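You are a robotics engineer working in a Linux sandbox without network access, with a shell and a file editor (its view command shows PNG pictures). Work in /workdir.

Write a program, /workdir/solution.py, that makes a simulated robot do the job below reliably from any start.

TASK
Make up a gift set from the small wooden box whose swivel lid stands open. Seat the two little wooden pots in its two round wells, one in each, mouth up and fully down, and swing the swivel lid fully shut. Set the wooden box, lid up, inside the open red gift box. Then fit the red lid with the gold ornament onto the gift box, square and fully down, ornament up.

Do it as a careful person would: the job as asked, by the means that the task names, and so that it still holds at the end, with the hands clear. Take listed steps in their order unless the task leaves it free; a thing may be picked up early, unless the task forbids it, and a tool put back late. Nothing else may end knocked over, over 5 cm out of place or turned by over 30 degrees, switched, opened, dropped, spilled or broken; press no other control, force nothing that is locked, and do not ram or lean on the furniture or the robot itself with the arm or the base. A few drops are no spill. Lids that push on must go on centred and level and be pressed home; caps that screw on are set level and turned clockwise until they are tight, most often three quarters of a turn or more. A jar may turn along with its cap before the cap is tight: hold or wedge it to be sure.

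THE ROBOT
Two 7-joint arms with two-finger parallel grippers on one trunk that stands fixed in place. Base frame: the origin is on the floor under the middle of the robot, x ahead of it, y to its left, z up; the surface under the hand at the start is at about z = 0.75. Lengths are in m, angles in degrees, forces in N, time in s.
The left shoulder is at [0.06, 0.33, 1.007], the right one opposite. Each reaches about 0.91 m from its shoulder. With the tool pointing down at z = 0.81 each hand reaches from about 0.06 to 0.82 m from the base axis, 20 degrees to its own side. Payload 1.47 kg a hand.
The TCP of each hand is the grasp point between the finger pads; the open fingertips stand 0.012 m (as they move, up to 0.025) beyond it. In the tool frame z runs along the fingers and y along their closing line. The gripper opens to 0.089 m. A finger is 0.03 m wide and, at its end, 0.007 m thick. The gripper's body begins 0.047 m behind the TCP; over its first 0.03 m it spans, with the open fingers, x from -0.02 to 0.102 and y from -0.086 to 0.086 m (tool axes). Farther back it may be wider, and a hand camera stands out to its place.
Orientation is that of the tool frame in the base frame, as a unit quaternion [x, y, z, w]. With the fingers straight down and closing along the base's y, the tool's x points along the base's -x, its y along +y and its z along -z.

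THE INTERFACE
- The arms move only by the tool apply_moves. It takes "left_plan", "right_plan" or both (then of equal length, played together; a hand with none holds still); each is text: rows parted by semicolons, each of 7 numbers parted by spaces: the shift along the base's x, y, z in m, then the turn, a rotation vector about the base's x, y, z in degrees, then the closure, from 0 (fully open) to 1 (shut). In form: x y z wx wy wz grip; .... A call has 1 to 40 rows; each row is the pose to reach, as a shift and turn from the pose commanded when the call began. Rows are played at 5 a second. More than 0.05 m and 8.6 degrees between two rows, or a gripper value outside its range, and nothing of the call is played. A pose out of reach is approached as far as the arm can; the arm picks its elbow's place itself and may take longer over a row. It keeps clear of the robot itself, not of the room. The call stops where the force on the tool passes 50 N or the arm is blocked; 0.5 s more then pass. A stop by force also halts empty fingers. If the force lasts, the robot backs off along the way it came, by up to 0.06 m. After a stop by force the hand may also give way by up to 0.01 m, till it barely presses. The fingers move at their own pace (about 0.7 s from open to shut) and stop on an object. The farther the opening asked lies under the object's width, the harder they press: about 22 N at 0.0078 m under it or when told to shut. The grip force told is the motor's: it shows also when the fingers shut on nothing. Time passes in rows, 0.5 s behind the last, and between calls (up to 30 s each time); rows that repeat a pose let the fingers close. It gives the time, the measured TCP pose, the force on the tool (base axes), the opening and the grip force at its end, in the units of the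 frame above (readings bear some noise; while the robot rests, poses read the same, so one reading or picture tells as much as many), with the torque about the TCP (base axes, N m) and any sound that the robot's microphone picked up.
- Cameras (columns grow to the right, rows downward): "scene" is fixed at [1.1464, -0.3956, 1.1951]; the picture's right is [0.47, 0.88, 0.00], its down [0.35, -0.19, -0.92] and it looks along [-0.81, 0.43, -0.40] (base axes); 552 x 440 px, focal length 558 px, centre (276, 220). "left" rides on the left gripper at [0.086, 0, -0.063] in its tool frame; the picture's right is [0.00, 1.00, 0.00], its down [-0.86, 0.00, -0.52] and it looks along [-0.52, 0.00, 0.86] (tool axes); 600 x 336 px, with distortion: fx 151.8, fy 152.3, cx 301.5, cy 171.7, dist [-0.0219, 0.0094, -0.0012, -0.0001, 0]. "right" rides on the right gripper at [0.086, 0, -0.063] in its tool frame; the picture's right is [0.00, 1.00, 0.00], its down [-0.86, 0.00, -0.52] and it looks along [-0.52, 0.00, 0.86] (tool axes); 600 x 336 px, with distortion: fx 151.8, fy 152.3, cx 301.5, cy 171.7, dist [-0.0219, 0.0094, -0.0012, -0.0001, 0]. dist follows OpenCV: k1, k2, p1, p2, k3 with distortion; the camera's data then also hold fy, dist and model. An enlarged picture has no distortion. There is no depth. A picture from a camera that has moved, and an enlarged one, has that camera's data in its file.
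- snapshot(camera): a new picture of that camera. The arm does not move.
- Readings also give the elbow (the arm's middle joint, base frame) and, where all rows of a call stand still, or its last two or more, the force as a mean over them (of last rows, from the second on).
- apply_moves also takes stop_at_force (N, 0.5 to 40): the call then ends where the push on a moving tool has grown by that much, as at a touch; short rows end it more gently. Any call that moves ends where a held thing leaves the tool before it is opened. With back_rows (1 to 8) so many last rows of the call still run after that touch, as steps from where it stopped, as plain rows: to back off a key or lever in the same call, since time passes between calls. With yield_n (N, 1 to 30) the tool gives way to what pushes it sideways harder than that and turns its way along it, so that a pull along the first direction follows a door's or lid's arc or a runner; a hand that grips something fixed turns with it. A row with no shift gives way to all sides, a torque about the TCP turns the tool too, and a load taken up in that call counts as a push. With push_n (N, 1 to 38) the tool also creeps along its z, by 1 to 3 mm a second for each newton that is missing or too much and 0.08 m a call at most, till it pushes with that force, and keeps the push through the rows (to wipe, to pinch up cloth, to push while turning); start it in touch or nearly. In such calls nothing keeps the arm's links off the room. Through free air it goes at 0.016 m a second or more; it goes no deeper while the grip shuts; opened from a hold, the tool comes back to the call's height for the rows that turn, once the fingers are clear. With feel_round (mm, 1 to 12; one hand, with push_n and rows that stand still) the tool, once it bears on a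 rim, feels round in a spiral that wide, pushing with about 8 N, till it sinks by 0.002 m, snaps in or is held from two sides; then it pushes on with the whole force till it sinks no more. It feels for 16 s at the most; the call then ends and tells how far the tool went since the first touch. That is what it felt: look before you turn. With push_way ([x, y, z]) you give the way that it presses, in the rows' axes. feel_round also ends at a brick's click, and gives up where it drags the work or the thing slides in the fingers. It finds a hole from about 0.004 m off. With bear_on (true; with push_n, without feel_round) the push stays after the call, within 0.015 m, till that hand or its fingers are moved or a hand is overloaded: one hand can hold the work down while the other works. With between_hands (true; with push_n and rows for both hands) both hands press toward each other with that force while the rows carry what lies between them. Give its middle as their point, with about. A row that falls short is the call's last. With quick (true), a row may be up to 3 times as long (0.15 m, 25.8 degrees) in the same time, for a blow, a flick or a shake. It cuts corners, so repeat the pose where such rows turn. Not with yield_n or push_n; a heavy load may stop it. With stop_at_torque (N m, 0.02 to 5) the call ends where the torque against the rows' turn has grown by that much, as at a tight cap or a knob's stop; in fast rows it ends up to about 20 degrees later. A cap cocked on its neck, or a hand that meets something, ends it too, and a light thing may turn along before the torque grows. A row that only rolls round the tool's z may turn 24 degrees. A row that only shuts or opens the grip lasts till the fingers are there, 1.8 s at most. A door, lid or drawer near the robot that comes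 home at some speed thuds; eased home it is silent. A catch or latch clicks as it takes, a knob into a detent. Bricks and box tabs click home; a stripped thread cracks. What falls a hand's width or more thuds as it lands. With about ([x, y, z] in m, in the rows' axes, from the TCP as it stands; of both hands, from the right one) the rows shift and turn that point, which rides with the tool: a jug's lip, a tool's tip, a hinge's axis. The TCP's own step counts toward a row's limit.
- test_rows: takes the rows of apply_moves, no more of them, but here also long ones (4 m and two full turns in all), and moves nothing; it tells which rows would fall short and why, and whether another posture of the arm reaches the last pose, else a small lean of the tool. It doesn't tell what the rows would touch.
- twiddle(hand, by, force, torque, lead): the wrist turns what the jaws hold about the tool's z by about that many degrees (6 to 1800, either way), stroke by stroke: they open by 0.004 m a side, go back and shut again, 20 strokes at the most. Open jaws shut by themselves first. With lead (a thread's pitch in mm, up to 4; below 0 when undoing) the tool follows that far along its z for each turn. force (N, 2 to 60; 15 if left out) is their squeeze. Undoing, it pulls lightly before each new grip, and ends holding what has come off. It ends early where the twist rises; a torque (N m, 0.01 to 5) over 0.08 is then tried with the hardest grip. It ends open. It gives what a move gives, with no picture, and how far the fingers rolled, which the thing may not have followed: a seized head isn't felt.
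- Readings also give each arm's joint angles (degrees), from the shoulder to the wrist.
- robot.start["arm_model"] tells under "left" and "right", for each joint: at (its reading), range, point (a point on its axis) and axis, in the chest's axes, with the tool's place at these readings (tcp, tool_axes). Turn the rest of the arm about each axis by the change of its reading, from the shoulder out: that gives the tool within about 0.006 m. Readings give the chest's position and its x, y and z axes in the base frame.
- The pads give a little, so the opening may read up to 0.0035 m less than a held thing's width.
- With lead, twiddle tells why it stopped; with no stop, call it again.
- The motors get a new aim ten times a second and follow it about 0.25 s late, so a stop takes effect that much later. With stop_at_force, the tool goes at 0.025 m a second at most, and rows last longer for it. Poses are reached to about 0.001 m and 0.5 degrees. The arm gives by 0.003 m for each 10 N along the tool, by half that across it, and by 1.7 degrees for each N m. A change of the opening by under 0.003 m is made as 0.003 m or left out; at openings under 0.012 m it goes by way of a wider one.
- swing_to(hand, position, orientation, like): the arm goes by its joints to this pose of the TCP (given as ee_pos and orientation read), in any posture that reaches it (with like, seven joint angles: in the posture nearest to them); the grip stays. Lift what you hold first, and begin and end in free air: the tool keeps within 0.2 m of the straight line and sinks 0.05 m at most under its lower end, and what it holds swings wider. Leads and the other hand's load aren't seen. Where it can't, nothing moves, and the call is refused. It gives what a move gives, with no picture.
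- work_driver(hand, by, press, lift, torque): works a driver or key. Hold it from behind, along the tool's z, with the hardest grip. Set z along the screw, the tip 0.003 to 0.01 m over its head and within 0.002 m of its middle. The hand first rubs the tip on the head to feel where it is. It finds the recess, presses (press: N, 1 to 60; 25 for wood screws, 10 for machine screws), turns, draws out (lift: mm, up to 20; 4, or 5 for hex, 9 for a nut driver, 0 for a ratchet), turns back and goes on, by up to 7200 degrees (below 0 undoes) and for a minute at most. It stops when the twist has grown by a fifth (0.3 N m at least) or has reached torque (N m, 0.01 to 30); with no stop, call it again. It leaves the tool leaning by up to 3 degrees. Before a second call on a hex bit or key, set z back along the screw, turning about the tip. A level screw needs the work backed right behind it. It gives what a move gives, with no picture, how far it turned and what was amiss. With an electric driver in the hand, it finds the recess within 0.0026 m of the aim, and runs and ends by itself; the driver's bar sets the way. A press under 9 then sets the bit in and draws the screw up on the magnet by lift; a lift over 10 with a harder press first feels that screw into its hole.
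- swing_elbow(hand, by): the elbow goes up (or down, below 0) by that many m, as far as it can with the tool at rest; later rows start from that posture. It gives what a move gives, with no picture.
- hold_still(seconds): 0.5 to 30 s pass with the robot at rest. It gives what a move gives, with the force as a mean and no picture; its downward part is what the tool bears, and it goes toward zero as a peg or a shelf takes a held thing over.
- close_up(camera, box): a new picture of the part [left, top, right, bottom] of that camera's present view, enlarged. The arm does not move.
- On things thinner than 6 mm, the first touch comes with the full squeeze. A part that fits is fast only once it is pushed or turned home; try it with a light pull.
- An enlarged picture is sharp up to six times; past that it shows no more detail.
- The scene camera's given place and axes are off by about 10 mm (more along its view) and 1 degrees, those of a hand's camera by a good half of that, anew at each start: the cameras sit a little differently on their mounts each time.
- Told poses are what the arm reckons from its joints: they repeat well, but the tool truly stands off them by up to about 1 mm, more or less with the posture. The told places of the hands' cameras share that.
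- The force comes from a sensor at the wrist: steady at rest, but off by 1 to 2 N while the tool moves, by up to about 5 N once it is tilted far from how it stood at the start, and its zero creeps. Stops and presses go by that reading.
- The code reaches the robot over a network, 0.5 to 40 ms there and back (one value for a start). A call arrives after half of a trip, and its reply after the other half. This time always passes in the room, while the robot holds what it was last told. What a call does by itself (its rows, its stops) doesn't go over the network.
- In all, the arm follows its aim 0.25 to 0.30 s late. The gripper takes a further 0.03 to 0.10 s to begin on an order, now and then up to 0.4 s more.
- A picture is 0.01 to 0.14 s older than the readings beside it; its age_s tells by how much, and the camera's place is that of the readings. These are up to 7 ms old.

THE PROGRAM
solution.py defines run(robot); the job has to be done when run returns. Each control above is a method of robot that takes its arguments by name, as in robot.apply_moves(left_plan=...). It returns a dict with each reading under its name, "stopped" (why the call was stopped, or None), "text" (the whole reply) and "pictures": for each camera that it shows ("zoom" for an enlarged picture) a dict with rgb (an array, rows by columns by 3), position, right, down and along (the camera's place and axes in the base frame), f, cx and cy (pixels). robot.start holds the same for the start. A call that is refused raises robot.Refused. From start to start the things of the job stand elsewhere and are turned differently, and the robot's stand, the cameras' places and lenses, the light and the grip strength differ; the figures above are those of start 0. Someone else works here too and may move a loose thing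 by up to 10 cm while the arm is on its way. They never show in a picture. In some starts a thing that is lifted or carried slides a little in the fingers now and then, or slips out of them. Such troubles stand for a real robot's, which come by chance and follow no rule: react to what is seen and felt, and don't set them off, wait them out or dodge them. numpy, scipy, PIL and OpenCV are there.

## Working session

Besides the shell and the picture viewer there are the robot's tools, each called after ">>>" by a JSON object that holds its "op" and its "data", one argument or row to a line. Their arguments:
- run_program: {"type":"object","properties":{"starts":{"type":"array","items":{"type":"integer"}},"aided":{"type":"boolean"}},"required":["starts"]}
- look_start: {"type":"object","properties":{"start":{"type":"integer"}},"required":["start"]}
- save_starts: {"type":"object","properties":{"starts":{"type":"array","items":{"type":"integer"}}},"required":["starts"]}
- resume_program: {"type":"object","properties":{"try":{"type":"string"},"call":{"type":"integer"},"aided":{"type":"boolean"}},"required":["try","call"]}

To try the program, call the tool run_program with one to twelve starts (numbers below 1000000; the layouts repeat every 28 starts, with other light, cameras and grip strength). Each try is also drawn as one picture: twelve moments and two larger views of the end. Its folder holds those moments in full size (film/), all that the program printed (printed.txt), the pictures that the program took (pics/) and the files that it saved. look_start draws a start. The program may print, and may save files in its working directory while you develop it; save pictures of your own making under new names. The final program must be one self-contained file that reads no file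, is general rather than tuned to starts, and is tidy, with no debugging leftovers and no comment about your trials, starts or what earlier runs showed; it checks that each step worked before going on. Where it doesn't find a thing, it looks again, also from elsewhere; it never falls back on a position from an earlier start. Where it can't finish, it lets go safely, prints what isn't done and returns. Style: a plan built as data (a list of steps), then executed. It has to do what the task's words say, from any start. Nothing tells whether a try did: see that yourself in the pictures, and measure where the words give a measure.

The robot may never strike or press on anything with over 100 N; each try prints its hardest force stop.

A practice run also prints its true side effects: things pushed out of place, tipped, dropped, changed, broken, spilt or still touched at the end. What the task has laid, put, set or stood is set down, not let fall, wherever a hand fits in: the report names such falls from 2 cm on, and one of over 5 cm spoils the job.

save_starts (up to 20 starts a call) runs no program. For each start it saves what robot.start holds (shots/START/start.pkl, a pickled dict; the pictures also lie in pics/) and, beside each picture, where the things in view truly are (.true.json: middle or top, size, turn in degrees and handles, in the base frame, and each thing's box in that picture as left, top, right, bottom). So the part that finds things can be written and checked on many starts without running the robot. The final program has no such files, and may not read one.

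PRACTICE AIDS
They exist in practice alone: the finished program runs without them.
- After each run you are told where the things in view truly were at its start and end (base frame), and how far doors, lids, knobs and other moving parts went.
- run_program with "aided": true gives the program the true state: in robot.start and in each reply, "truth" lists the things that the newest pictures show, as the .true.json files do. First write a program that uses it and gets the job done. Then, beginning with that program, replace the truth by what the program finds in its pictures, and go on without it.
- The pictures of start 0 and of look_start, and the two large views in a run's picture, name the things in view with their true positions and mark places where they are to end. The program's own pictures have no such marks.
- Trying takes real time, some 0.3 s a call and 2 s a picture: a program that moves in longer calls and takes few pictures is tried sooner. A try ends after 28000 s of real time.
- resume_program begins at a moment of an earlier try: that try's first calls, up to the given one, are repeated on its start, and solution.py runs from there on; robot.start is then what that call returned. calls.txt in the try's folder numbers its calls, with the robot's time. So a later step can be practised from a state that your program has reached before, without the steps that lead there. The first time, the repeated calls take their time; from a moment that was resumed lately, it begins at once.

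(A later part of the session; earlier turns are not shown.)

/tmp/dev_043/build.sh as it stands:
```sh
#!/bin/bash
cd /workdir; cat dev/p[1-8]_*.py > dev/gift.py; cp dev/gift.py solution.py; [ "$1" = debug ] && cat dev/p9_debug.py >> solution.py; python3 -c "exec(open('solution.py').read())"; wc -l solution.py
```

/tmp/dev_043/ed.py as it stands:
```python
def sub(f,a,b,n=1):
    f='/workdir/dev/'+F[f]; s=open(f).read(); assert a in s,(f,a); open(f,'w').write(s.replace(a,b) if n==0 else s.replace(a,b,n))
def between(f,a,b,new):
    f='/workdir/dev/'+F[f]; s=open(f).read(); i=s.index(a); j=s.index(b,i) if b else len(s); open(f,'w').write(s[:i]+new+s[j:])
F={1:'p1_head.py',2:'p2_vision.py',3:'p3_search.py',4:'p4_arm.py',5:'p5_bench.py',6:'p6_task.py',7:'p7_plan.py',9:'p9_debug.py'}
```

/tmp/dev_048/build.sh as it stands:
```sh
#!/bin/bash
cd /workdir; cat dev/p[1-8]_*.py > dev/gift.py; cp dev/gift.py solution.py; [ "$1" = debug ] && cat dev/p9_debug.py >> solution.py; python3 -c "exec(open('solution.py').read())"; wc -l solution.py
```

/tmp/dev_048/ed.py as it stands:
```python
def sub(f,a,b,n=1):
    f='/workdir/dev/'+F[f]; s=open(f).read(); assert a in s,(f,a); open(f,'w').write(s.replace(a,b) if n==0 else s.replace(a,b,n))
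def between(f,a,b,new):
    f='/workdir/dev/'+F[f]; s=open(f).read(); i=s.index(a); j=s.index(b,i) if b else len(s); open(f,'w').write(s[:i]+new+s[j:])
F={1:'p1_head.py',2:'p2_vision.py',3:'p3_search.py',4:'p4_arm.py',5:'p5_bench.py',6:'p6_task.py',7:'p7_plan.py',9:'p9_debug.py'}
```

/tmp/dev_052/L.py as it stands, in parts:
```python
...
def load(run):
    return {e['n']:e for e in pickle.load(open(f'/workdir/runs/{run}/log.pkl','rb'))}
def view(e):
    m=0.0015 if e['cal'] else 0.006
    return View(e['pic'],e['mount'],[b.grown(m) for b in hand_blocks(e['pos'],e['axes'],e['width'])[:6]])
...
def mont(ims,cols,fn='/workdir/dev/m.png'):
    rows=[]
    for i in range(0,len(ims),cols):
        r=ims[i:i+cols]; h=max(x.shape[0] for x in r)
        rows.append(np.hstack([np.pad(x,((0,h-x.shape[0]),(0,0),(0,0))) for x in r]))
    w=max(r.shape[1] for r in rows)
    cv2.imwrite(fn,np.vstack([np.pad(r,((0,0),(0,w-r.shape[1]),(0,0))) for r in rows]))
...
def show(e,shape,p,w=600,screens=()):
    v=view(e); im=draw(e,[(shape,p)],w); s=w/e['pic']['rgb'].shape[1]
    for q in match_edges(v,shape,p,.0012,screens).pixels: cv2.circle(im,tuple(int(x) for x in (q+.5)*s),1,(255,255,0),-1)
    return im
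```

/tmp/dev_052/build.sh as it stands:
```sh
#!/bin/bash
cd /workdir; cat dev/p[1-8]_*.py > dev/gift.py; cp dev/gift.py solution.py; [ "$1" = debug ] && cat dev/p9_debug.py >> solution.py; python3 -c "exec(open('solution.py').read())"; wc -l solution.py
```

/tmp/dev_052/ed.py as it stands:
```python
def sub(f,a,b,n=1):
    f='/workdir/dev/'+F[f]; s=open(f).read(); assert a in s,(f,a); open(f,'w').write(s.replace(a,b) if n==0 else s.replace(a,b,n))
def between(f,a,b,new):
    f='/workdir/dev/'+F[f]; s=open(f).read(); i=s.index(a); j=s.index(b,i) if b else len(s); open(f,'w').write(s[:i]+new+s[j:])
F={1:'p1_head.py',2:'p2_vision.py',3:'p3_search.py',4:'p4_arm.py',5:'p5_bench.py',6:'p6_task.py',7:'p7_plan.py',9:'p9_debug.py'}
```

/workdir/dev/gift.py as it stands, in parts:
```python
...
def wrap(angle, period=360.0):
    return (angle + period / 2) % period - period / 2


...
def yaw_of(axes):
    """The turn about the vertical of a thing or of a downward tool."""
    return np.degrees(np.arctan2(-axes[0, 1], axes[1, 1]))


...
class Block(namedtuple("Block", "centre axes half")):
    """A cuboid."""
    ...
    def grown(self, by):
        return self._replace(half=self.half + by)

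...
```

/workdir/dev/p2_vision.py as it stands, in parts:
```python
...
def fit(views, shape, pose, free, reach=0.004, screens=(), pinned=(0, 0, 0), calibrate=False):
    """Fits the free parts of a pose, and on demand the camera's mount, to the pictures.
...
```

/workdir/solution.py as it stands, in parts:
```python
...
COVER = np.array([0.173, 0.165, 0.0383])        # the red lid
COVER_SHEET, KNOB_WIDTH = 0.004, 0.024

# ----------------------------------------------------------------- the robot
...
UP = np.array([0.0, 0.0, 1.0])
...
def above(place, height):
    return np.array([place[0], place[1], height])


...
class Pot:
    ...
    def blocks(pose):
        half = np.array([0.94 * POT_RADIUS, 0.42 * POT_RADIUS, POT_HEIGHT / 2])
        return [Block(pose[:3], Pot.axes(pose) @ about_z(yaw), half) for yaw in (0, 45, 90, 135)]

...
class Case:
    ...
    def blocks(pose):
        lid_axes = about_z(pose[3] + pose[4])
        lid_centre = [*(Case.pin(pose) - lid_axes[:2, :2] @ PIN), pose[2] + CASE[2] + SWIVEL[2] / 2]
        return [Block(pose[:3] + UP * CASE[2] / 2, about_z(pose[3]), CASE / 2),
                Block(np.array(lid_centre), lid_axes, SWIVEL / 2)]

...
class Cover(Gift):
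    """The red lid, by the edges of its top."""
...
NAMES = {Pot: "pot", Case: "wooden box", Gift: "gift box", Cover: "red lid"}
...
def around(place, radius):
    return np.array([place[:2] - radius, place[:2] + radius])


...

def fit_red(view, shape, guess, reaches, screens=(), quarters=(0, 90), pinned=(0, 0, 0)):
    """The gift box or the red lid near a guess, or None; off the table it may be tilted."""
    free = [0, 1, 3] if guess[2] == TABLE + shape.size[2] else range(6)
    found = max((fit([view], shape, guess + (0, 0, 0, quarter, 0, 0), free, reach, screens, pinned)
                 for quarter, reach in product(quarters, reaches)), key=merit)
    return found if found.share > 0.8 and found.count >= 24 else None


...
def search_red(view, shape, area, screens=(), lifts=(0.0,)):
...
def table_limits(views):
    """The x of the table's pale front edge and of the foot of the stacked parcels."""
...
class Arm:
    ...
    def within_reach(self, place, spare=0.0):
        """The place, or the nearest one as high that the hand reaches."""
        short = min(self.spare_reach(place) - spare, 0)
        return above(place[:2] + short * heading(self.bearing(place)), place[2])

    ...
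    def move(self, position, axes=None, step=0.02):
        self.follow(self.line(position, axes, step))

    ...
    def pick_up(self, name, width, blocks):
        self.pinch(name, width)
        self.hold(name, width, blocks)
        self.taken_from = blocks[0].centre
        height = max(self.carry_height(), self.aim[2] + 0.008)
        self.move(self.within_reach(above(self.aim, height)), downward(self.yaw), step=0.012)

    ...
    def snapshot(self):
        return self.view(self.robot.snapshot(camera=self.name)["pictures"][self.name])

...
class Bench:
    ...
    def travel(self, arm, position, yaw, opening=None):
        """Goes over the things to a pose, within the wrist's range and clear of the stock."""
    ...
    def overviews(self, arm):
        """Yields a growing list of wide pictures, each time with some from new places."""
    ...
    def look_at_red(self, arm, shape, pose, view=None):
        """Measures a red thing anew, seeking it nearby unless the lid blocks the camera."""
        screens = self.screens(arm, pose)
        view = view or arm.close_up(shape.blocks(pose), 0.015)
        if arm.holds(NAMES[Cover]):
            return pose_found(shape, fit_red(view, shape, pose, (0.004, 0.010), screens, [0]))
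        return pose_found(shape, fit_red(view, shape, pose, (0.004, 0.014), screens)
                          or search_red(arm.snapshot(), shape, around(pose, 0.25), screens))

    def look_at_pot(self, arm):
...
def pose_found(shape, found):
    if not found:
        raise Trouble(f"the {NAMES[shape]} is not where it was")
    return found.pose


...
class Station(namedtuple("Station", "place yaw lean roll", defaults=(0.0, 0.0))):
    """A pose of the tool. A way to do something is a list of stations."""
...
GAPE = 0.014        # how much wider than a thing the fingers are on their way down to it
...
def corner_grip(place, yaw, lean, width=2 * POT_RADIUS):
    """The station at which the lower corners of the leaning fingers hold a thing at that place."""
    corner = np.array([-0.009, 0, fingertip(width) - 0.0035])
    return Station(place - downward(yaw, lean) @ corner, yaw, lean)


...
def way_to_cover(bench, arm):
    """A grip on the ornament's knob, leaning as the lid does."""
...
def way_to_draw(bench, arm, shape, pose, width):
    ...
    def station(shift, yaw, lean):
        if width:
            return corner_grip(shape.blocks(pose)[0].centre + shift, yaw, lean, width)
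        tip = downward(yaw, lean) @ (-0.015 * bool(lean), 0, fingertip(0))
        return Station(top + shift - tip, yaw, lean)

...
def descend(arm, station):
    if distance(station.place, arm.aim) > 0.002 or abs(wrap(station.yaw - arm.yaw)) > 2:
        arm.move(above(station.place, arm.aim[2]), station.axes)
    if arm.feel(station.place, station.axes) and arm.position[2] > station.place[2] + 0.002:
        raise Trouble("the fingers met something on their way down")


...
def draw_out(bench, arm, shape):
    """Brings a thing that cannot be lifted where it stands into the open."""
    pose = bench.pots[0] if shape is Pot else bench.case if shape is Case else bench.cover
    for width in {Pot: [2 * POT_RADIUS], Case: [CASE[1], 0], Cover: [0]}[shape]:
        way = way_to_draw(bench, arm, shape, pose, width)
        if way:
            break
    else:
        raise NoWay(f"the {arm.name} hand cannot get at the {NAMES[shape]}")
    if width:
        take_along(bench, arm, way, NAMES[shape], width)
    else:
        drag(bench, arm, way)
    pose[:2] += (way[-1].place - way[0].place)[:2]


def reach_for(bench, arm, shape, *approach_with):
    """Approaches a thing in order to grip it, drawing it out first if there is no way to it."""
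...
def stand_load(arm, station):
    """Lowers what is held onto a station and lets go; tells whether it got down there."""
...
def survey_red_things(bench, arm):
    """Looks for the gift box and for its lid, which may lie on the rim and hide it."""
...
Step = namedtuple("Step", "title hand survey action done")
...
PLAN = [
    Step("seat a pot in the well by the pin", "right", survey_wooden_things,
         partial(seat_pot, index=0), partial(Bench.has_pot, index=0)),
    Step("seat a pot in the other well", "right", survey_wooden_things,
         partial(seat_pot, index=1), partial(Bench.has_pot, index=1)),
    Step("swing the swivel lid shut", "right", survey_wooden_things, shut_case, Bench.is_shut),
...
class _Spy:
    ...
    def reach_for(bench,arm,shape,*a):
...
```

```bash
cd /workdir; grep -E "drag|draw_out|T red gift box lid" runs/058_start112/trace.txt | cut -c1-170 | head -16; echo; grep -n "fit_cover" runs/058_start1013/trace.txt | head -1; awk '/fit_cover/{f=1} f' runs/058_start1013/trace.txt | cut -c1-170 | head -52
```

```text
      T red gift box lid (0.651, 0.239, 0.777) 45.0 0 None rel 
      T red gift box lid (0.578, 0.284, 0.777) 41.0 0 None rel 
      T red gift box lid (0.618, 0.012, 0.841) 90.0 0 None rel [-2.7 -0.9 37.9]
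      T red gift box lid (0.619, -0.02, 0.783) 90.0 0 None rel 

221:136 210.7 fit_cover>reach_for>approach>travel [0.6662, 0.2239, 0.8739] yaw 16.4 w 0.0384 j3/7 11.8 -149.1
136 210.7 fit_cover>reach_for>approach>travel [0.6662, 0.2239, 0.8739] yaw 16.4 w 0.0384 j3/7 11.8 -149.1
137 close_up fit_cover>reach_for>approach>look_at_cover>look_at_red>close_up
      fit Cover [0.6675 0.2243 0.7883] [1.9 0.  0. ] 1.00 97.0 d [0.6 0.4 0. ] 
      fit Cover [0.6675 0.2243 0.7883] [1.9 0.  0. ] 1.00 97.0 d [0.6 0.4 0. ] 
      fit Cover [0.6715 0.2204 0.7883] [92.1  0.   0. ] 0.36 34.0 d [ 4.6 -3.5  0. ] 
      fit Cover [0.6634 0.2282 0.7883] [91.8  0.   0. ] 0.61 59.0 d [-3.5  4.3  0. ] 
138 214.4 fit_cover>descend>feel [0.667, 0.2248, 0.8147] yaw 17.0 w 0.0384 j3/7 11.3 -147.8
139 215.7 fit_cover>pinch>set_opening [0.6669, 0.2248, 0.8146] yaw 17.0 w 0.0237 j3/7 11.3 -147.9
140 close_up fit_cover>look_at_cover>look_at_red>close_up
      T red gift box lid (0.666, 0.225, 0.777) -178.0 0 None rel 
      fit Cover [0.6673 0.2249 0.7883] [1.8 0.  0. ] 1.00 99.0 d [0. 0. 0.] 
      fit Cover [0.6673 0.2249 0.7883] [1.8 0.  0. ] 1.00 99.0 d [0. 0. 0.] 
      fit Cover [0.6717 0.2209 0.7883] [92.1  0.   0. ] 0.37 35.0 d [ 4.4 -4.1  0. ] 
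      fit Cover [0.6632 0.2289 0.7883] [91.8  0.   0. ] 0.61 59.0 d [-4.1  4.   0. ] 
141 217.7 fit_cover>pick_up>move [0.6672, 0.2243, 0.8791] yaw 17.0 w 0.0237 j3/7 12.4 -148.5
142 221.1 fit_cover>approach>travel [0.6126, 0.0628, 0.8787] yaw 105.0 w 0.0237 j3/7 -0.6 -49.4
143 close_up fit_cover>approach>sight_cover_and_gift>close_up
      T red gift box lid (0.612, 0.062, 0.841) -90.0 0 None rel [ 0.7  0.7 37.7]
      fit Cover [0.6126 0.0627 0.8525] [90.   0.1 -0.8] 0.95 94.0 d [ 0.2 -0.6  0.1] 
      fit Cover [0.6126 0.0627 0.8525] [90.   0.1 -0.8] 0.95 94.0 d [ 0.2 -0.6  0.1] 
      fit Cover [0.6121 0.0646 0.8504] [181.6   2.3   1.1] 0.45 43.0 d [-0.4  1.3 -2. ] 
      fit Cover [0.614  0.0575 0.8512] [179.8   4.4   0.2] 0.59 57.0 d [ 1.5 -5.7 -1.2] 
      fit Gift [0.6216 0.0302 0.79  ] [89.8  0.   0. ] 1.00 22.0 d [0.9 0.3 0. ] 
      fit Gift [0.6216 0.0302 0.79  ] [89.8  0.   0. ] 1.00 22.0 d [0.9 0.3 0. ] 
144 222.9 empty_hands>put_aside>travel [0.6673, 0.2246, 0.8806] yaw 104.9 w 0.0237 j3/7 -2.8 -66.3
145 223.7 empty_hands>put_aside>stand_load>move [0.6672, 0.2251, 0.8802] yaw 104.9 w 0.0237 j3/7 -2.9 -66.2
146 227.3 empty_hands>put_aside>stand_load>feel [0.6679, 0.2254, 0.822] yaw 105.0 w 0.0237 j3/7 -2.6 -65.9
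147 229.4 empty_hands>put_aside>stand_load>feel [0.668, 0.2255, 0.8145] yaw 104.9 w 0.0237 j3/7 -2.5 -66.0 stopped in row 8 (left hand): the force on the tool changed by 
148 230.4 empty_hands>put_aside>stand_load>feel>check_load [0.3296, -0.5201, 1.0199] yaw -95.1 w 0.0888 j3/7 -1.9 -119.1
149 231.4 empty_hands>put_aside>stand_load>release>set_opening [0.6679, 0.2255, 0.8144] yaw 104.9 w 0.0253 j3/7 -2.5 -66.0
150 232.6 empty_hands>put_aside>stand_load>release>set_opening [0.6678, 0.2255, 0.8144] yaw 104.9 w 0.0331 j3/7 -2.5 -66.0
151 233.6 empty_hands>put_aside>stand_load>rise>move [0.6671, 0.225, 0.8448] yaw 104.9 w 0.0331 j3/7 -2.4 -65.8
152 234.9 survey_red_things>overviews>swing>rise>move [0.6672, 0.225, 0.9202] yaw 104.9 w 0.0331 j3/7 -2.1 -65.6
153 237.3 survey_red_things>overviews>swing [0.5319, 0.0601, 0.97] yaw -0.2 w 0.0331 j3/7 2.0 -150.1
154 238.7 survey_red_things>overviews>set_opening [0.532, 0.0599, 0.9703] yaw -0.2 w 0.0888 j3/7 2.0 -150.0
155 snapshot survey_red_things>overviews>snapshot
      T red gift box lid (0.668, 0.225, 0.777) -90.0 0 None rel 
156 240.2 survey_red_things>overviews>swing [0.5319, 0.3209, 0.9708] yaw 18.9 w 0.0888 j3/7 3.2 -160.2
157 snapshot survey_red_things>overviews>snapshot
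158 244.8 fit_cover>reach_for>approach>travel [0.6681, 0.2243, 0.8727] yaw 89.7 w 0.0375 j3/7 4.0 -78.6
159 close_up fit_cover>reach_for>approach>look_at_cover>look_at_red>close_up
      fit Cover [0.6688 0.2254 0.7883] [89.9  0.   0. ] 1.00 98.0 d [0.1 0.4 0. ] 
      fit Cover [0.6688 0.2254 0.7883] [89.9  0.   0. ] 1.00 98.0 d [0.1 0.4 0. ] 
      fit Cover [0.6645 0.229  0.7883] [180.1   0.    0. ] 0.37 35.0 d [-4.2  4.   0. ] 
      fit Cover [0.6646 0.2214 0.7883] [179.9   0.    0. ] 0.61 59.0 d [-4.1 -3.6  0. ] 
160 248.4 fit_cover>descend>feel [0.6691, 0.2252, 0.8148] yaw 89.6 w 0.0375 j3/7 4.1 -78.7
161 250.6 fit_cover>pinch>set_opening [0.669, 0.2253, 0.8148] yaw 89.6 w 0.0237 j3/7 4.1 -78.7
162 close_up fit_cover>look_at_cover>look_at_red>close_up
      T red gift box lid (0.669, 0.225, 0.777) -90.0 0 None rel 
      fit Cover [0.6698 0.2255 0.7883] [89.9  0.   0. ] 1.00 101.0 d [0.8 0.1 0. ] 
      fit Cover [0.6698 0.2255 0.7883] [89.9  0.   0. ] 1.00 101.0 d [0.8 0.1 0. ] 
      fit Cover [0.6658 0.2295 0.7883] [180.2   0.    0. ] 0.34 31.0 d [-3.2  4.1  0. ] 
```

```bash
cd /workdir; cat > /tmp/a.py <<'E'
import sys,glob; sys.path.insert(0,'/workdir/dev')
from L import *
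R=[]
for fn in sorted(glob.glob('/workdir/runs/0[345]*/log.pkl')):
    run=fn.split('/')[-2]
    for n,e in load(run).items():
        if 'sight_cover_and_gift' not in e.get('st',()): continue
        v=view(e); sc=[Block(*b).grown(.002) for b in e['held']]
        f=fit([v],Gift,e['gift'],[0,1,3],.004,sc)
        tw=wrap(yaw_of(e['axes'])-e['gift'][3],90)
        # sensitivity: start off by 3 mm
        g=fit([v],Gift,e['gift']+np.array([.002,.002,0,1,0,0]),[0,1,3],.004,sc)
        R.append((f.count,f.share,run,n,tw,np.round((g.pose-f.pose)[[0,1,3]]*[1e3,1e3,1],1),e,f,sc))
R.sort(key=lambda r:r[0])
for r in R[:14]: print(*r[:6])
print(len(R),Counter((int(round(r[4]/15)*15),int(r[0])//4*4) for r in R))
mont([show(r[6],Gift,r[7].pose,600,r[8]) for r in [next(r for r in R if r[2]=='058_start1013'),R[len(R)//2]]],2)
E
python3 /tmp/a.py
```

```text
22.0 1.0 058_start1013 143 14.94779144263444 [-0. -0.  0.]
28.0 1.0 039_start61 136 15.040826716206055 [ 0. -0.  0.]
29.0 1.0 037_start75 155 -0.5454806688332638 [ 0. -0. -0.]
30.0 1.0 037_start75 149 0.09601432681543542 [ 0.  0. -0.]
30.0 1.0 049_start102 122 0.25113339362327736 [-0. -0.  0.]
31.0 1.0 048_start94 164 0.13533091753392057 [ 0. -0.  0.]
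31.0 1.0 058_start1077 140 0.21506851629146695 [ 0.  0. -0.]
32.0 1.0 030_start53 174 0.140348970343382 [-0.  0.  0.]
32.0 1.0 030_start53 180 -0.19393458068196878 [ 0.  0. -0.]
32.0 1.0 031_start61 163 -0.07178574859840126 [-0. -0. -0.]
32.0 1.0 036_start61 172 -0.08752666289286992 [-0. -0. -0.]
32.0 1.0 037_start68 114 0.3340389627646374 [0. 0. 0.]
32.0 1.0 037_start69 163 0.06785830884405186 [ 0. -0. -0.]
32.0 1.0 037_start69 169 -0.3350203029165044 [ 0. -0. -0.]
73 Counter({(0, 32): 38, (0, 36): 28, (0, 28): 5, (15, 20): 1, (15, 28): 1})
```

View /workdir/dev/m.png

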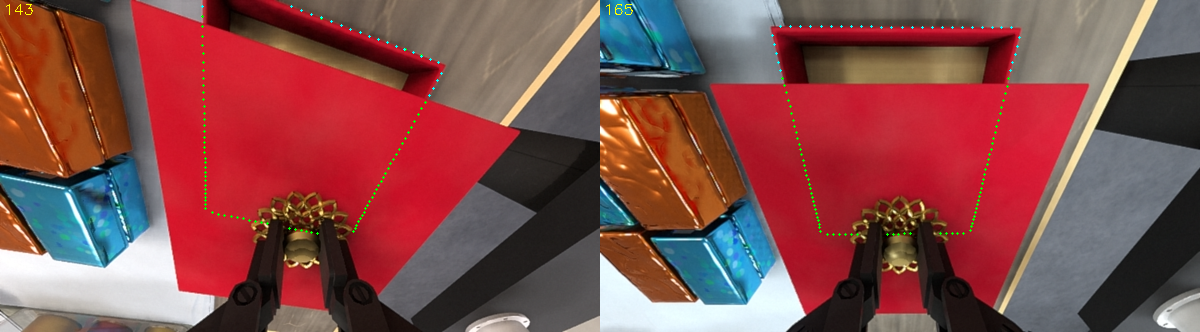

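```bash
cd /workdir; python3 - <<'E'
import sys; sys.path.insert(0,'dev')
from ed import *
sub(3,"def fit_red(view, shape, guess, reaches, screens=(), quarters=(0, 90), pinned=(0, 0, 0)):","def fit_red(view, shape, guess, reaches, screens=(), quarters=(0, 90), pinned=(0, 0, 0), least=24):")
sub(3,"found.count >= 24 else None","found.count >= least else None")
sub(5,"""            return pose_found(shape, fit_red(view, shape, pose, (0.004, 0.010), screens, [0]))
        return pose_found(shape, fit_red(view, shape, pose, (0.004, 0.014), screens)
                          or search_red(arm.snapshot(), shape, around(pose, 0.25), screens))
""","""            found = fit_red(view, shape, pose, (0.004, 0.010), screens, quarters=[0], least=16)
        else:
            found = (fit_red(view, shape, pose, (0.004, 0.014), screens)
                     or search_red(arm.snapshot(), shape, around(pose, 0.25), screens))
        return pose_found(shape, found)
""")
E
dev/build.sh debug; cat > dev/x_far.py <<'E'

# practice: the red lid is first stood far back, then only the last step is run
def _far(bench,arm):
    g=bench.gift; r=np.random.default_rng(int(np.asarray(bench.robot.start['pictures']['left']['rgb']).sum()))
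    way=reach_for(bench,arm,Cover,lambda:way_to_cover(bench,arm),bench.look_at_cover,KNOB_WIDTH+GAPE,bench.cover[2]+.085)
    descend(arm,way[0]); c=bench.cover; arm.pick_up(NAMES[Cover],KNOB_WIDTH,Cover.blocks(c))
    p=arm.within_reach(np.array([g[0]+r.uniform(.11,.145),g[1]+.30,arm.aim[2]]),.004)
    bench.travel(arm,above((g[0],p[1]),p[2]),r.uniform(30,75))
    arm.move(p); stand_load(arm,Station(above(p,way[0].place[2]),arm.yaw)); print('stood at',p); _F.append(1)
    survey_red_things(bench,arm)
_F=[]
def _sv(bench,arm):
    for views in bench.overviews(arm):
        bench.front,bench.back=table_limits(views); break
    survey_red_things(bench,arm)
PLAN[:]=[Step('far','left',_sv,_far,lambda b:bool(_F)),PLAN[-1]]
E
cat dev/x_far.py >> solution.py
```

```text
2103 solution.py
```

>>> {"op": "run_program", "data": {
  "starts": [112,24,13,17],
  "aided": true
}}

```text
start 112: the program ran to its end; ended at 123 s after 80 calls; force stops 0; side effects: none; picture: runs/059_start112/film.png
truly, at the start (base frame, m): wooden pot middle [0.471, -0.08, 0.758], turned 67.0 degrees; pin end well top [0.557, -0.254, 0.752], turned 66.0 degrees; wooden pot middle [0.593, -0.143, 0.758], turned 8.0 degrees; free end well top [0.575, -0.212, 0.752], turned 66.0 degrees; swivel lid middle [0.523, -0.306, 0.78], turned to 120.0 degrees (shut 0.0, open 135.0); filled wooden box middle [0.566, -0.233, 0.763], turned 66.0 degrees; red gift box top [0.62, -0.02, 0.753], turned 90.0 degrees; red gift box lid middle [0.651, 0.239, 0.777], turned 45.0 degrees; wrapped parcel middle [0.816, -0.337, 0.868], turned 93.0 degrees; wrapped parcel middle [0.815, -0.338, 0.834], turned 93.0 degrees; wrapped parcel middle [0.813, -0.338, 0.801], turned 92.0 degrees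; wrapped parcel middle [0.81, -0.234, 0.834], turned 92.0 degrees; red gift box middle [0.62, -0.02, 0.77], turned 90.0 degrees; wrapped parcel middle [0.809, -0.233, 0.801], turned 91.0 degrees; wrapped parcel middle [0.811, -0.338, 0.767], turned 93.0 degrees; wrapped parcel middle [0.807, -0.233, 0.767], turned 92.0 degrees
truly, at the end (base frame, m): wooden pot middle [0.471, -0.08, 0.758], turned 67.0 degrees; pin end well top [0.557, -0.254, 0.752], turned 66.0 degrees; wooden pot middle [0.593, -0.143, 0.758], turned 8.0 degrees; free end well top [0.575, -0.212, 0.752], turned 66.0 degrees; swivel lid middle [0.523, -0.306, 0.78], turned to 120.0 degrees (shut 0.0, open 135.0); filled wooden box middle [0.566, -0.233, 0.763], turned 66.0 degrees; red gift box top [0.62, -0.02, 0.753], turned 90.0 degrees; red gift box lid middle [0.619, -0.02, 0.783], turned 90.0 degrees; cut sheet of wrapping foil middle [0.53, -0.8, 0.75], its own corners [[0.624, -0.875, 0.751], [0.616, -0.715, 0.751], [0.436, -0.725, 0.75], [0.445, -0.884, 0.75]], 100% lying open
truly, parts that move: swivel lid turns from 0 (shut) to 135 (open) degrees: 120 at the start, 120 to 120 on the way, 120 at the end
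stood at [0.74812854 0.27670541 0.87915318]
The gift set is made up.
cpu 9

start 24: the program ran to its end; ended at 240 s after 148 calls; force stops 0; side effects: none; picture: runs/059_start24/film.png
truly, at the start (base frame, m): wooden pot middle [0.503, -0.317, 0.758], turned 54.0 degrees; pin end well top [0.547, -0.234, 0.752], turned 9.0 degrees; wooden pot middle [0.408, -0.248, 0.758], turned 80.0 degrees; free end well top [0.592, -0.227, 0.752], turned 9.0 degrees; swivel lid middle [0.485, -0.234, 0.78], turned to 120.0 degrees (shut 0.0, open 135.0); filled wooden box middle [0.569, -0.231, 0.763], turned 9.0 degrees; red gift box top [0.57, 0.03, 0.753], turned 90.0 degrees; red gift box lid middle [0.575, 0.327, 0.777], turned 96.0 degrees; red gift box middle [0.57, 0.03, 0.77], turned 90.0 degrees; wrapped parcel middle [0.766, -0.287, 0.868], turned 93.0 degrees; wrapped parcel middle [0.765, -0.288, 0.834], turned 93.0 degrees; wrapped parcel middle [0.76, -0.184, 0.834], turned 92.0 degrees; wrapped parcel middle [0.763, -0.288, 0.801], turned 92.0 degrees
truly, at the end (base frame, m): wooden pot middle [0.503, -0.317, 0.758], turned 54.0 degrees; pin end well top [0.547, -0.234, 0.752], turned 9.0 degrees; wooden pot middle [0.408, -0.248, 0.758], turned 80.0 degrees; free end well top [0.592, -0.227, 0.752], turned 9.0 degrees; swivel lid middle [0.485, -0.234, 0.78], turned to 120.0 degrees (shut 0.0, open 135.0); filled wooden box middle [0.569, -0.231, 0.763], turned 9.0 degrees; red gift box top [0.571, 0.03, 0.753], turned 90.0 degrees; red gift box lid middle [0.571, 0.031, 0.783], turned 90.0 degrees; cut sheet of wrapping foil middle [0.48, -0.75, 0.75], its own corners [[0.574, -0.825, 0.751], [0.566, -0.665, 0.751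], [0.386, -0.675, 0.75], [0.395, -0.834, 0.75]], 100% lying open
truly, parts that move: swivel lid turns from 0 (shut) to 135 (open) degrees: 120 at the start, 120 to 120 on the way, 120 at the end; swivel lid turns from 0 (shut) to 135 (open) degrees: 120 at the start, 120 to 120 on the way, 120 at the end; swivel lid turns from 0 (shut) to 135 (open) degrees: 0 at the start, 0 to 0 on the way, 0 at the end
far: the fingers did not close on the red lid
stood at [0.71042626 0.3310501  0.87981702]
fit the red lid on the gift box: the left hand cannot get there
fit the red lid on the gift box: the right hand cannot get at the red lid
The gift set is made up.
cpu 19

start 13: the program ran to its end; ended at 129 s after 79 calls; force stops 0; side effects: none; picture: runs/059_start13/film.png
truly, at the start (base frame, m): wooden pot middle [0.552, -0.395, 0.758], turned 123.0 degrees; pin end well top [0.583, -0.334, 0.752], turned 2.0 degrees; wooden pot middle [0.486, -0.332, 0.758], turned -29.0 degrees; free end well top [0.629, -0.332, 0.752], turned 2.0 degrees; swivel lid middle [0.522, -0.325, 0.78], turned to 120.0 degrees (shut 0.0, open 135.0); filled wooden box middle [0.606, -0.333, 0.763], turned 2.0 degrees; red gift box top [0.57, -0.02, 0.753], turned 90.0 degrees; red gift box lid middle [0.541, 0.245, 0.777], turned 127.0 degrees; red gift box middle [0.57, -0.02, 0.77], turned 90.0 degrees; wrapped parcel middle [0.766, -0.338, 0.868], turned 93.0 degrees; wrapped parcel middle [0.756, -0.131, 0.834], turned 92.0 degrees; wrapped parcel middle [0.76, -0.016, 0.801], turned 90.0 degrees; wrapped parcel middle [0.765, -0.338, 0.834], turned 93.0 degrees; wrapped parcel middle [0.755, -0.13, 0.801], turned 92.0 degrees; wrapped parcel middle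 [0.76, -0.017, 0.767], turned 90.0 degrees; wrapped parcel middle [0.763, 0.092, 0.801], turned 89.0 degrees
truly, at the end (base frame, m): wooden pot middle [0.552, -0.395, 0.758], turned 123.0 degrees; pin end well top [0.583, -0.334, 0.752], turned 2.0 degrees; wooden pot middle [0.486, -0.332, 0.758], turned -29.0 degrees; free end well top [0.629, -0.332, 0.752], turned 2.0 degrees; swivel lid middle [0.522, -0.325, 0.78], turned to 120.0 degrees (shut 0.0, open 135.0); filled wooden box middle [0.606, -0.333, 0.763], turned 2.0 degrees; red gift box top [0.57, -0.02, 0.753], turned 90.0 degrees; red gift box lid middle [0.57, -0.02, 0.783], turned 90.0 degrees; cut sheet of wrapping foil middle [0.48, -0.8, 0.75], its own corners [[0.574, -0.875, 0.751], [0.566, -0.715, 0.751], [0.386, -0.725, 0.75], [0.394, -0.885, 0.75]], 100% lying open
truly, parts that move: swivel lid turns from 0 (shut) to 135 (open) degrees: 120 at the start, 120 to 120 on the way, 120 at the end
stood at [0.68335331 0.280031   0.87913962]
The gift set is made up.
cpu 9

start 17: the program ran to its end; ended at 123 s after 82 calls; force stops 0; side effects: none; picture: runs/059_start17/film.png
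truly, at the start (base frame, m): wooden pot middle [0.439, -0.024, 0.758], turned 77.0 degrees; pin end well top [0.528, -0.387, 0.752], turned 8.0 degrees; wooden pot middle [0.448, -0.132, 0.758], turned -94.0 degrees; free end well top [0.573, -0.381, 0.752], turned 8.0 degrees; swivel lid middle [0.466, -0.386, 0.78], turned to 120.0 degrees (shut 0.0, open 135.0); filled wooden box middle [0.55, -0.384, 0.763], turned 8.0 degrees; red gift box top [0.57, 0.03, 0.753], turned 90.0 degrees; red gift box lid middle [0.558, 0.379, 0.777], turned 36.0 degrees; red gift box middle [0.57, 0.03, 0.77], turned 90.0 degrees; wrapped parcel middle [0.766, -0.287, 0.868], turned 93.0 degrees; wrapped parcel middle [0.756, -0.081, 0.834], turned 92.0 degrees; wrapped parcel middle [0.765, -0.288, 0.834], turned 93.0 degrees; wrapped parcel middle [0.76, 0.035, 0.801], turned 91.0 degrees; wrapped parcel middle [0.756, -0.08, 0.801], turned 92.0 degrees; wrapped parcel middle [0.763, -0.288, 0.801], turned 92.0 degrees; wrapped parcel middle [0.76, -0.184, 0.834], turned 92.0 degrees
truly, at the end (base frame, m): wooden pot middle [0.439, -0.024, 0.758], turned 77.0 degrees; pin end well top [0.528, -0.387, 0.752], turned 8.0 degrees; wooden pot middle [0.448, -0.132, 0.758], turned -94.0 degrees; free end well top [0.573, -0.381, 0.752], turned 8.0 degrees; swivel lid middle [0.466, -0.386, 0.78], turned to 120.0 degrees (shut 0.0, open 135.0); filled wooden box middle [0.55, -0.384, 0.763], turned 8.0 degrees; red gift box top [0.57, 0.03, 0.753], turned 90.0 degrees; red gift box lid middle [0.57, 0.03, 0.783], turned 90.0 degrees; cut sheet of wrapping foil middle [0.48, -0.75, 0.75], its own corners [[0.574, -0.825, 0.751], [0.566, -0.665, 0.751], [0.386, -0.675, 0.75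], [0.395, -0.834, 0.75]], 100% lying open
truly, parts that move: swivel lid turns from 0 (shut) to 135 (open) degrees: 120 at the start, 120 to 120 on the way, 120 at the end
stood at [0.68260088 0.33020964 0.87946942]
The gift set is made up.
cpu 9
```

```bash
cd /workdir; for s in 112 13; do grep -E "drag>f|T red gift box lid" runs/059_start$s/trace.txt | cut -c1-150; echo; done; awk '/_far>stand_load/{f=1} f' runs/059_start24/trace.txt | grep -v -E "overviews|fit Cover.* 0\.[0-7][0-9] |park" | cut -c1-150 | head -80
```

```text
      T red gift box lid (0.651, 0.239, 0.777) 45.0 0 None rel 
      T red gift box lid (0.75, 0.278, 0.777) 34.0 0 None rel 
53 78.4 fit_cover>reach_for>draw_out>drag>feel [0.7352, 0.2751, 0.8291] yaw -180.0 w 0.0 j3/7 -21.0 17.2 stopped in row 8 (left hand): the force on th
      T red gift box lid (0.667, 0.279, 0.777) 32.0 0 None rel 
      T red gift box lid (0.617, 0.012, 0.842) 90.0 0 None rel [-1.8 -0.1 37.3]
      T red gift box lid (0.619, -0.02, 0.783) 90.0 0 None rel 

      T red gift box lid (0.541, 0.245, 0.777) 127.0 0 None rel 
      T red gift box lid (0.683, 0.279, 0.777) 61.0 0 None rel 
54 86.0 fit_cover>reach_for>draw_out>drag>feel [0.6694, 0.2792, 0.8304] yaw 179.8 w 0.0 j3/7 -29.6 23.0 stopped in row 7 (left hand): the force on the
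      T red gift box lid (0.585, 0.278, 0.777) 59.0 0 None rel 
      T red gift box lid (0.57, 0.014, 0.842) 90.0 0 None rel [ 1.   0.5 37.7]
      T red gift box lid (0.57, -0.02, 0.783) 90.0 0 None rel 

48 66.6 _far>stand_load>move [0.7104, 0.3305, 0.8798] yaw 63.4 w 0.0235 j3/7 -13.9 -121.8
49 70.2 _far>stand_load>feel [0.7105, 0.3308, 0.8224] yaw 63.4 w 0.0235 j3/7 -12.7 -122.2
50 72.5 _far>stand_load>feel [0.7109, 0.3309, 0.8157] yaw 63.4 w 0.0235 j3/7 -12.4 -122.2 stopped in row 9 (left hand): the force on the tool changed 
51 73.5 _far>stand_load>feel>check_load [0.3299, -0.5201, 1.0203] yaw -95.1 w 0.0888 j3/7 -1.9 -119.2
52 74.5 _far>stand_load>release>set_opening [0.7108, 0.3309, 0.8157] yaw 63.4 w 0.0252 j3/7 -12.4 -122.2
53 75.6 _far>stand_load>release>set_opening [0.7108, 0.3309, 0.8156] yaw 63.4 w 0.0333 j3/7 -12.4 -122.2
54 76.6 _far>stand_load>rise>move [0.7104, 0.3317, 0.8449] yaw 63.4 w 0.0333 j3/7 -12.5 -121.8
      T red gift box lid (0.709, 0.329, 0.777) 63.0 0 None rel 
65 93.8 fit_cover>reach_for>draw_out>drag>lean_in>swing [0.604, 0.3301, 0.9205] yaw -179.9 w 0.0888 j3/7 -0.2 0.1
66 95.0 fit_cover>reach_for>draw_out>drag>lean_in>travel [0.6036, 0.33, 0.8449] yaw -179.9 w 0.0 j3/7 -0.1 0.0
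67 97.7 fit_cover>reach_for>draw_out>drag>lean_in>move [0.6036, 0.3301, 0.8446] yaw -179.9 w 0.0 j3/7 0.7 -0.8
68 99.3 fit_cover>reach_for>draw_out>drag>lean_in>move [0.694, 0.3297, 0.8449] yaw -179.9 w 0.0 j3/7 0.5 -1.0
69 101.2 fit_cover>reach_for>draw_out>drag>feel [0.6941, 0.33, 0.8312] yaw -180.0 w 0.0 j3/7 0.5 -1.0 stopped in row 7 (left hand): the force on the t
70 106.6 fit_cover>reach_for>draw_out>drag [0.5739, 0.3298, 0.8308] yaw -179.8 w 0.0 j3/7 0.8 -0.5
71 108.2 fit_cover>reach_for>draw_out>drag>straighten_up>swing>rise>move [0.5742, 0.3298, 0.9194] yaw -180.0 w 0.0 j3/7 0.9 -0.3
72 110.9 fit_cover>reach_for>draw_out>drag>straighten_up>swing [0.5742, 0.3303, 0.92] yaw -180.0 w 0.0 j3/7 -2.8 -0.8
73 114.9 fit_cover>reach_for>approach>travel [0.587, 0.3299, 0.8735] yaw 63.6 w 0.0381 j3/7 9.4 -114.1
74 close_up fit_cover>reach_for>approach>look_at_cover>look_at_red>close_up
75 snapshot fit_cover>reach_for>approach>look_at_cover>look_at_red>snapshot
76 116.6 fit_cover>reach_for>draw_out>drag>lean_in>swing>rise>move [0.5864, 0.3297, 0.92] yaw 63.8 w 0.0381 j3/7 9.7 -114.5
77 119.6 fit_cover>reach_for>draw_out>drag>lean_in>swing [0.604, 0.3302, 0.92] yaw 179.9 w 0.0381 j3/7 -2.5 -0.8
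78 120.8 fit_cover>reach_for>draw_out>drag>lean_in>travel [0.6043, 0.3299, 0.8448] yaw 179.9 w 0.0 j3/7 -2.4 -0.7
79 123.4 fit_cover>reach_for>draw_out>drag>lean_in>move [0.6038, 0.3303, 0.8452] yaw -179.9 w 0.0 j3/7 -1.1 0.6
80 125.0 fit_cover>reach_for>draw_out>drag>lean_in>move [0.6957, 0.3298, 0.8456] yaw -179.9 w 0.0 j3/7 -1.0 0.8
81 127.0 fit_cover>reach_for>draw_out>drag>feel [0.695, 0.3298, 0.831] yaw -179.8 w 0.0 j3/7 -1.0 0.8 stopped in row 7 (left hand): the force on the t
82 132.4 fit_cover>reach_for>draw_out>drag [0.5749, 0.33, 0.8305] yaw -179.9 w 0.0 j3/7 -1.0 0.6
83 133.9 fit_cover>reach_for>draw_out>drag>straighten_up>swing>rise>move [0.5749, 0.33, 0.9197] yaw -179.9 w 0.0 j3/7 -1.1 0.1
84 136.6 fit_cover>reach_for>draw_out>drag>straighten_up>swing [0.5745, 0.3304, 0.92] yaw -179.9 w 0.0 j3/7 1.5 0.3
85 140.6 fit_cover>reach_for>approach>travel [0.5886, 0.3295, 0.8738] yaw 62.8 w 0.0381 j3/7 13.6 -113.6
86 close_up fit_cover>reach_for>approach>look_at_cover>look_at_red>close_up
      T red gift box lid (0.694, 0.329, 0.777) 63.0 0 None rel 
87 snapshot fit_cover>reach_for>approach>look_at_cover>look_at_red>snapshot
101 165.3 calibrate>swing [0.5411, -0.0349, 0.9407] yaw -168.5 w 0.0888 j3/7 -0.6 20.0
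102 close_up calibrate>close_up
103 167.2 calibrate>swing [0.5014, 0.0356, 0.9199] yaw -105.4 w 0.0888 j3/7 1.2 -34.6
104 close_up calibrate>close_up
105 169.2 calibrate>swing [0.5714, -0.0147, 0.9502] yaw -53.3 w 0.0888 j3/7 3.0 -94.1
106 close_up calibrate>close_up
107 170.5 calibrate>swing [0.5915, 0.0753, 0.93] yaw -22.7 w 0.0888 j3/7 3.8 -118.7
108 close_up calibrate>close_up
109 172.0 calibrate>swing [0.5413, 0.0349, 0.9004] yaw 12.2 w 0.0888 j3/7 11.1 -151.2
110 close_up calibrate>close_up
      fit Gift [0.5695 0.0308 0.79  ] [90.1  0.   0. ] 1.00 595.0 d [-1.8 -4.6  0. ] [-0.0032 -0.0028  0.0008  0.1292 -0.1568 -0.4695]
      fit Gift [0.568  0.0317 0.79  ] [181.2   0.    0. ] 0.51 305.0 d [-3.4 -3.7  0. ] [-3.2400e-02 -1.1600e-02 -9.0000e-04 -9.4130e-01  5.8030e+00  
117 187.8 fit_cover>reach_for>draw_out>drag>lean_in>swing [0.6037, 0.3302, 0.9202] yaw 179.9 w 0.0888 j3/7 -0.2 0.0
118 189.0 fit_cover>reach_for>draw_out>drag>lean_in>travel [0.6045, 0.3303, 0.8447] yaw 179.9 w 0.0 j3/7 -0.1 -0.4
119 191.6 fit_cover>reach_for>draw_out>drag>lean_in>move [0.6035, 0.3302, 0.8451] yaw 179.9 w 0.0 j3/7 2.1 -0.9
120 192.9 fit_cover>reach_for>draw_out>drag>lean_in>move [0.679, 0.3301, 0.8451] yaw 179.9 w 0.0 j3/7 1.9 -1.2
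121 194.9 fit_cover>reach_for>draw_out>drag>feel [0.6796, 0.3296, 0.8312] yaw 179.9 w 0.0 j3/7 1.8 -1.2 stopped in row 7 (left hand): the force on the
122 200.3 fit_cover>reach_for>draw_out>drag [0.5788, 0.3297, 0.8308] yaw 179.9 w 0.0 j3/7 1.9 -0.9
123 201.8 fit_cover>reach_for>draw_out>drag>straighten_up>swing>rise>move [0.579, 0.33, 0.9197] yaw 179.9 w 0.0 j3/7 2.1 -0.1
124 204.5 fit_cover>reach_for>draw_out>drag>straighten_up>swing [0.5792, 0.3296, 0.92] yaw -179.9 w 0.0 j3/7 2.1 0.6
125 208.5 fit_cover>reach_for>approach>travel [0.5925, 0.3299, 0.8729] yaw 62.8 w 0.0381 j3/7 14.6 -113.1
126 close_up fit_cover>reach_for>approach>look_at_cover>look_at_red>close_up
      T red gift box lid (0.659, 0.329, 0.777) 62.0 0 None rel 
127 snapshot fit_cover>reach_for>approach>look_at_cover>look_at_red>snapshot
128 210.6 fit_cover>reach_for>approach>travel [0.6579, 0.3302, 0.8733] yaw 92.3 w 0.0381 j3/7 9.4 -84.4
129 close_up fit_cover>reach_for>approach>look_at_cover>look_at_red>close_up
      fit Cover [0.658  0.3304 0.7883] [62.4  0.   0. ] 0.82 82.0 d [0.2 0.3 0. ] 
      fit Cover [0.658  0.3304 0.7883] [62.4  0.   0. ] 0.82 82.0 d [0.2 0.3 0. ] 
130 214.2 fit_cover>descend>feel [0.6577, 0.3305, 0.8151] yaw 92.1 w 0.0381 j3/7 7.0 -84.7
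131 215.4 fit_cover>pinch>set_opening [0.6578, 0.3306, 0.8152] yaw 92.6 w 0.0232 j3/7 6.9 -84.3
132 close_up fit_cover>look_at_cover>look_at_red>close_up
      T red gift box lid (0.657, 0.329, 0.777) 62.0 0 None rel 
      fit Cover [0.656  0.3301 0.7883] [62.3  0.   0. ] 0.98 96.0 d [-1.8 -0.3  0. ] 
      fit Cover [0.656  0.3301 0.7883] [62.3  0.   0. ] 0.98 96.0 d [-1.8 -0.3  0. ] 
133 217.3 fit_cover>pick_up>move [0.658, 0.3306, 0.8795] yaw 92.6 w 0.0232 j3/7 7.6 -84.8
134 219.9 fit_cover>approach>travel [0.5544, 0.0608, 0.8796] yaw 120.3 w 0.0232 j3/7 11.3 -27.4
135 close_up fit_cover>approach>sight_cover_and_gift>close_up
      T red gift box lid (0.554, 0.06, 0.842) 90.0 0 None rel [ 0.6  0.8 37.6]
      fit Cover [0.5526 0.0603 0.8526] [90.  -0.1 -0.8] 0.99 97.0 d [-0.4  0.7 -0. ] 
      fit Cover [0.5526 0.0603 0.8527] [90.  -0.1 -0.8] 0.99 97.0 d [-0.4  0.7 -0. ] 
      fit Gift [0.5693 0.0306 0.79  ] [90.1  0.   0. ] 1.00 25.0 d [-0.6  0.6  0. ] 
      fit Gift [0.5693 0.0306 0.79  ] [90.1  0.   0. ] 1.00 25.0 d [-0.6  0.6  0. ] 
136 221.0 fit_cover>lower_cover>move [0.571, 0.0314, 0.8635] yaw 120.3 w 0.0232 j3/7 11.4 -25.3
137 223.8 fit_cover>lower_cover>feel [0.5714, 0.031, 0.8514] yaw 120.3 w 0.0232 j3/7 11.3 -25.2
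138 226.1 fit_cover>lower_cover>feel [0.5717, 0.031, 0.8269] yaw 120.3 w 0.0232 j3/7 11.0 -24.9
139 228.5 fit_cover>lower_cover>feel [0.5718, 0.0306, 0.8213] yaw 120.3 w 0.0232 j3/7 10.8 -24.5 stopped in row 9 (left hand): the force on the tool c
140 229.5 fit_cover>lower_cover>feel>check_load [0.331, -0.5195, 1.0198] yaw -94.9 w 0.0888 j3/7 -1.5 -119.1
141 231.4 fit_cover>feel [0.5717, 0.0312, 0.8211] yaw 120.3 w 0.0232 j3/7 10.9 -24.7 stopped in row 7 (left hand): the force on the tool changed by as
```

```bash
cd /workdir; python3 - <<'E'
import sys; sys.path.insert(0,'dev')
from ed import *
sub(5,"""            return corner_grip(shape.blocks(pose)[0].centre + shift, yaw, lean, width)
""","""            grip = top + UP * KNOB_RISE if shape is Cover else shape.blocks(pose)[0].centre
            return corner_grip(grip + shift, yaw, lean, width)
""")
sub(1,"COVER_SHEET, KNOB_WIDTH = 0.004, 0.024\n","COVER_SHEET = 0.004\nKNOB_WIDTH, KNOB_RISE = 0.024, 0.010            # the ornament's knob where it is widest\n")
sub(6,"Cover: [0]}[shape]","Cover: [KNOB_WIDTH, 0]}[shape]")
E
dev/build.sh debug; cat dev/x_far.py >> solution.py
```

```text
2105 solution.py
```

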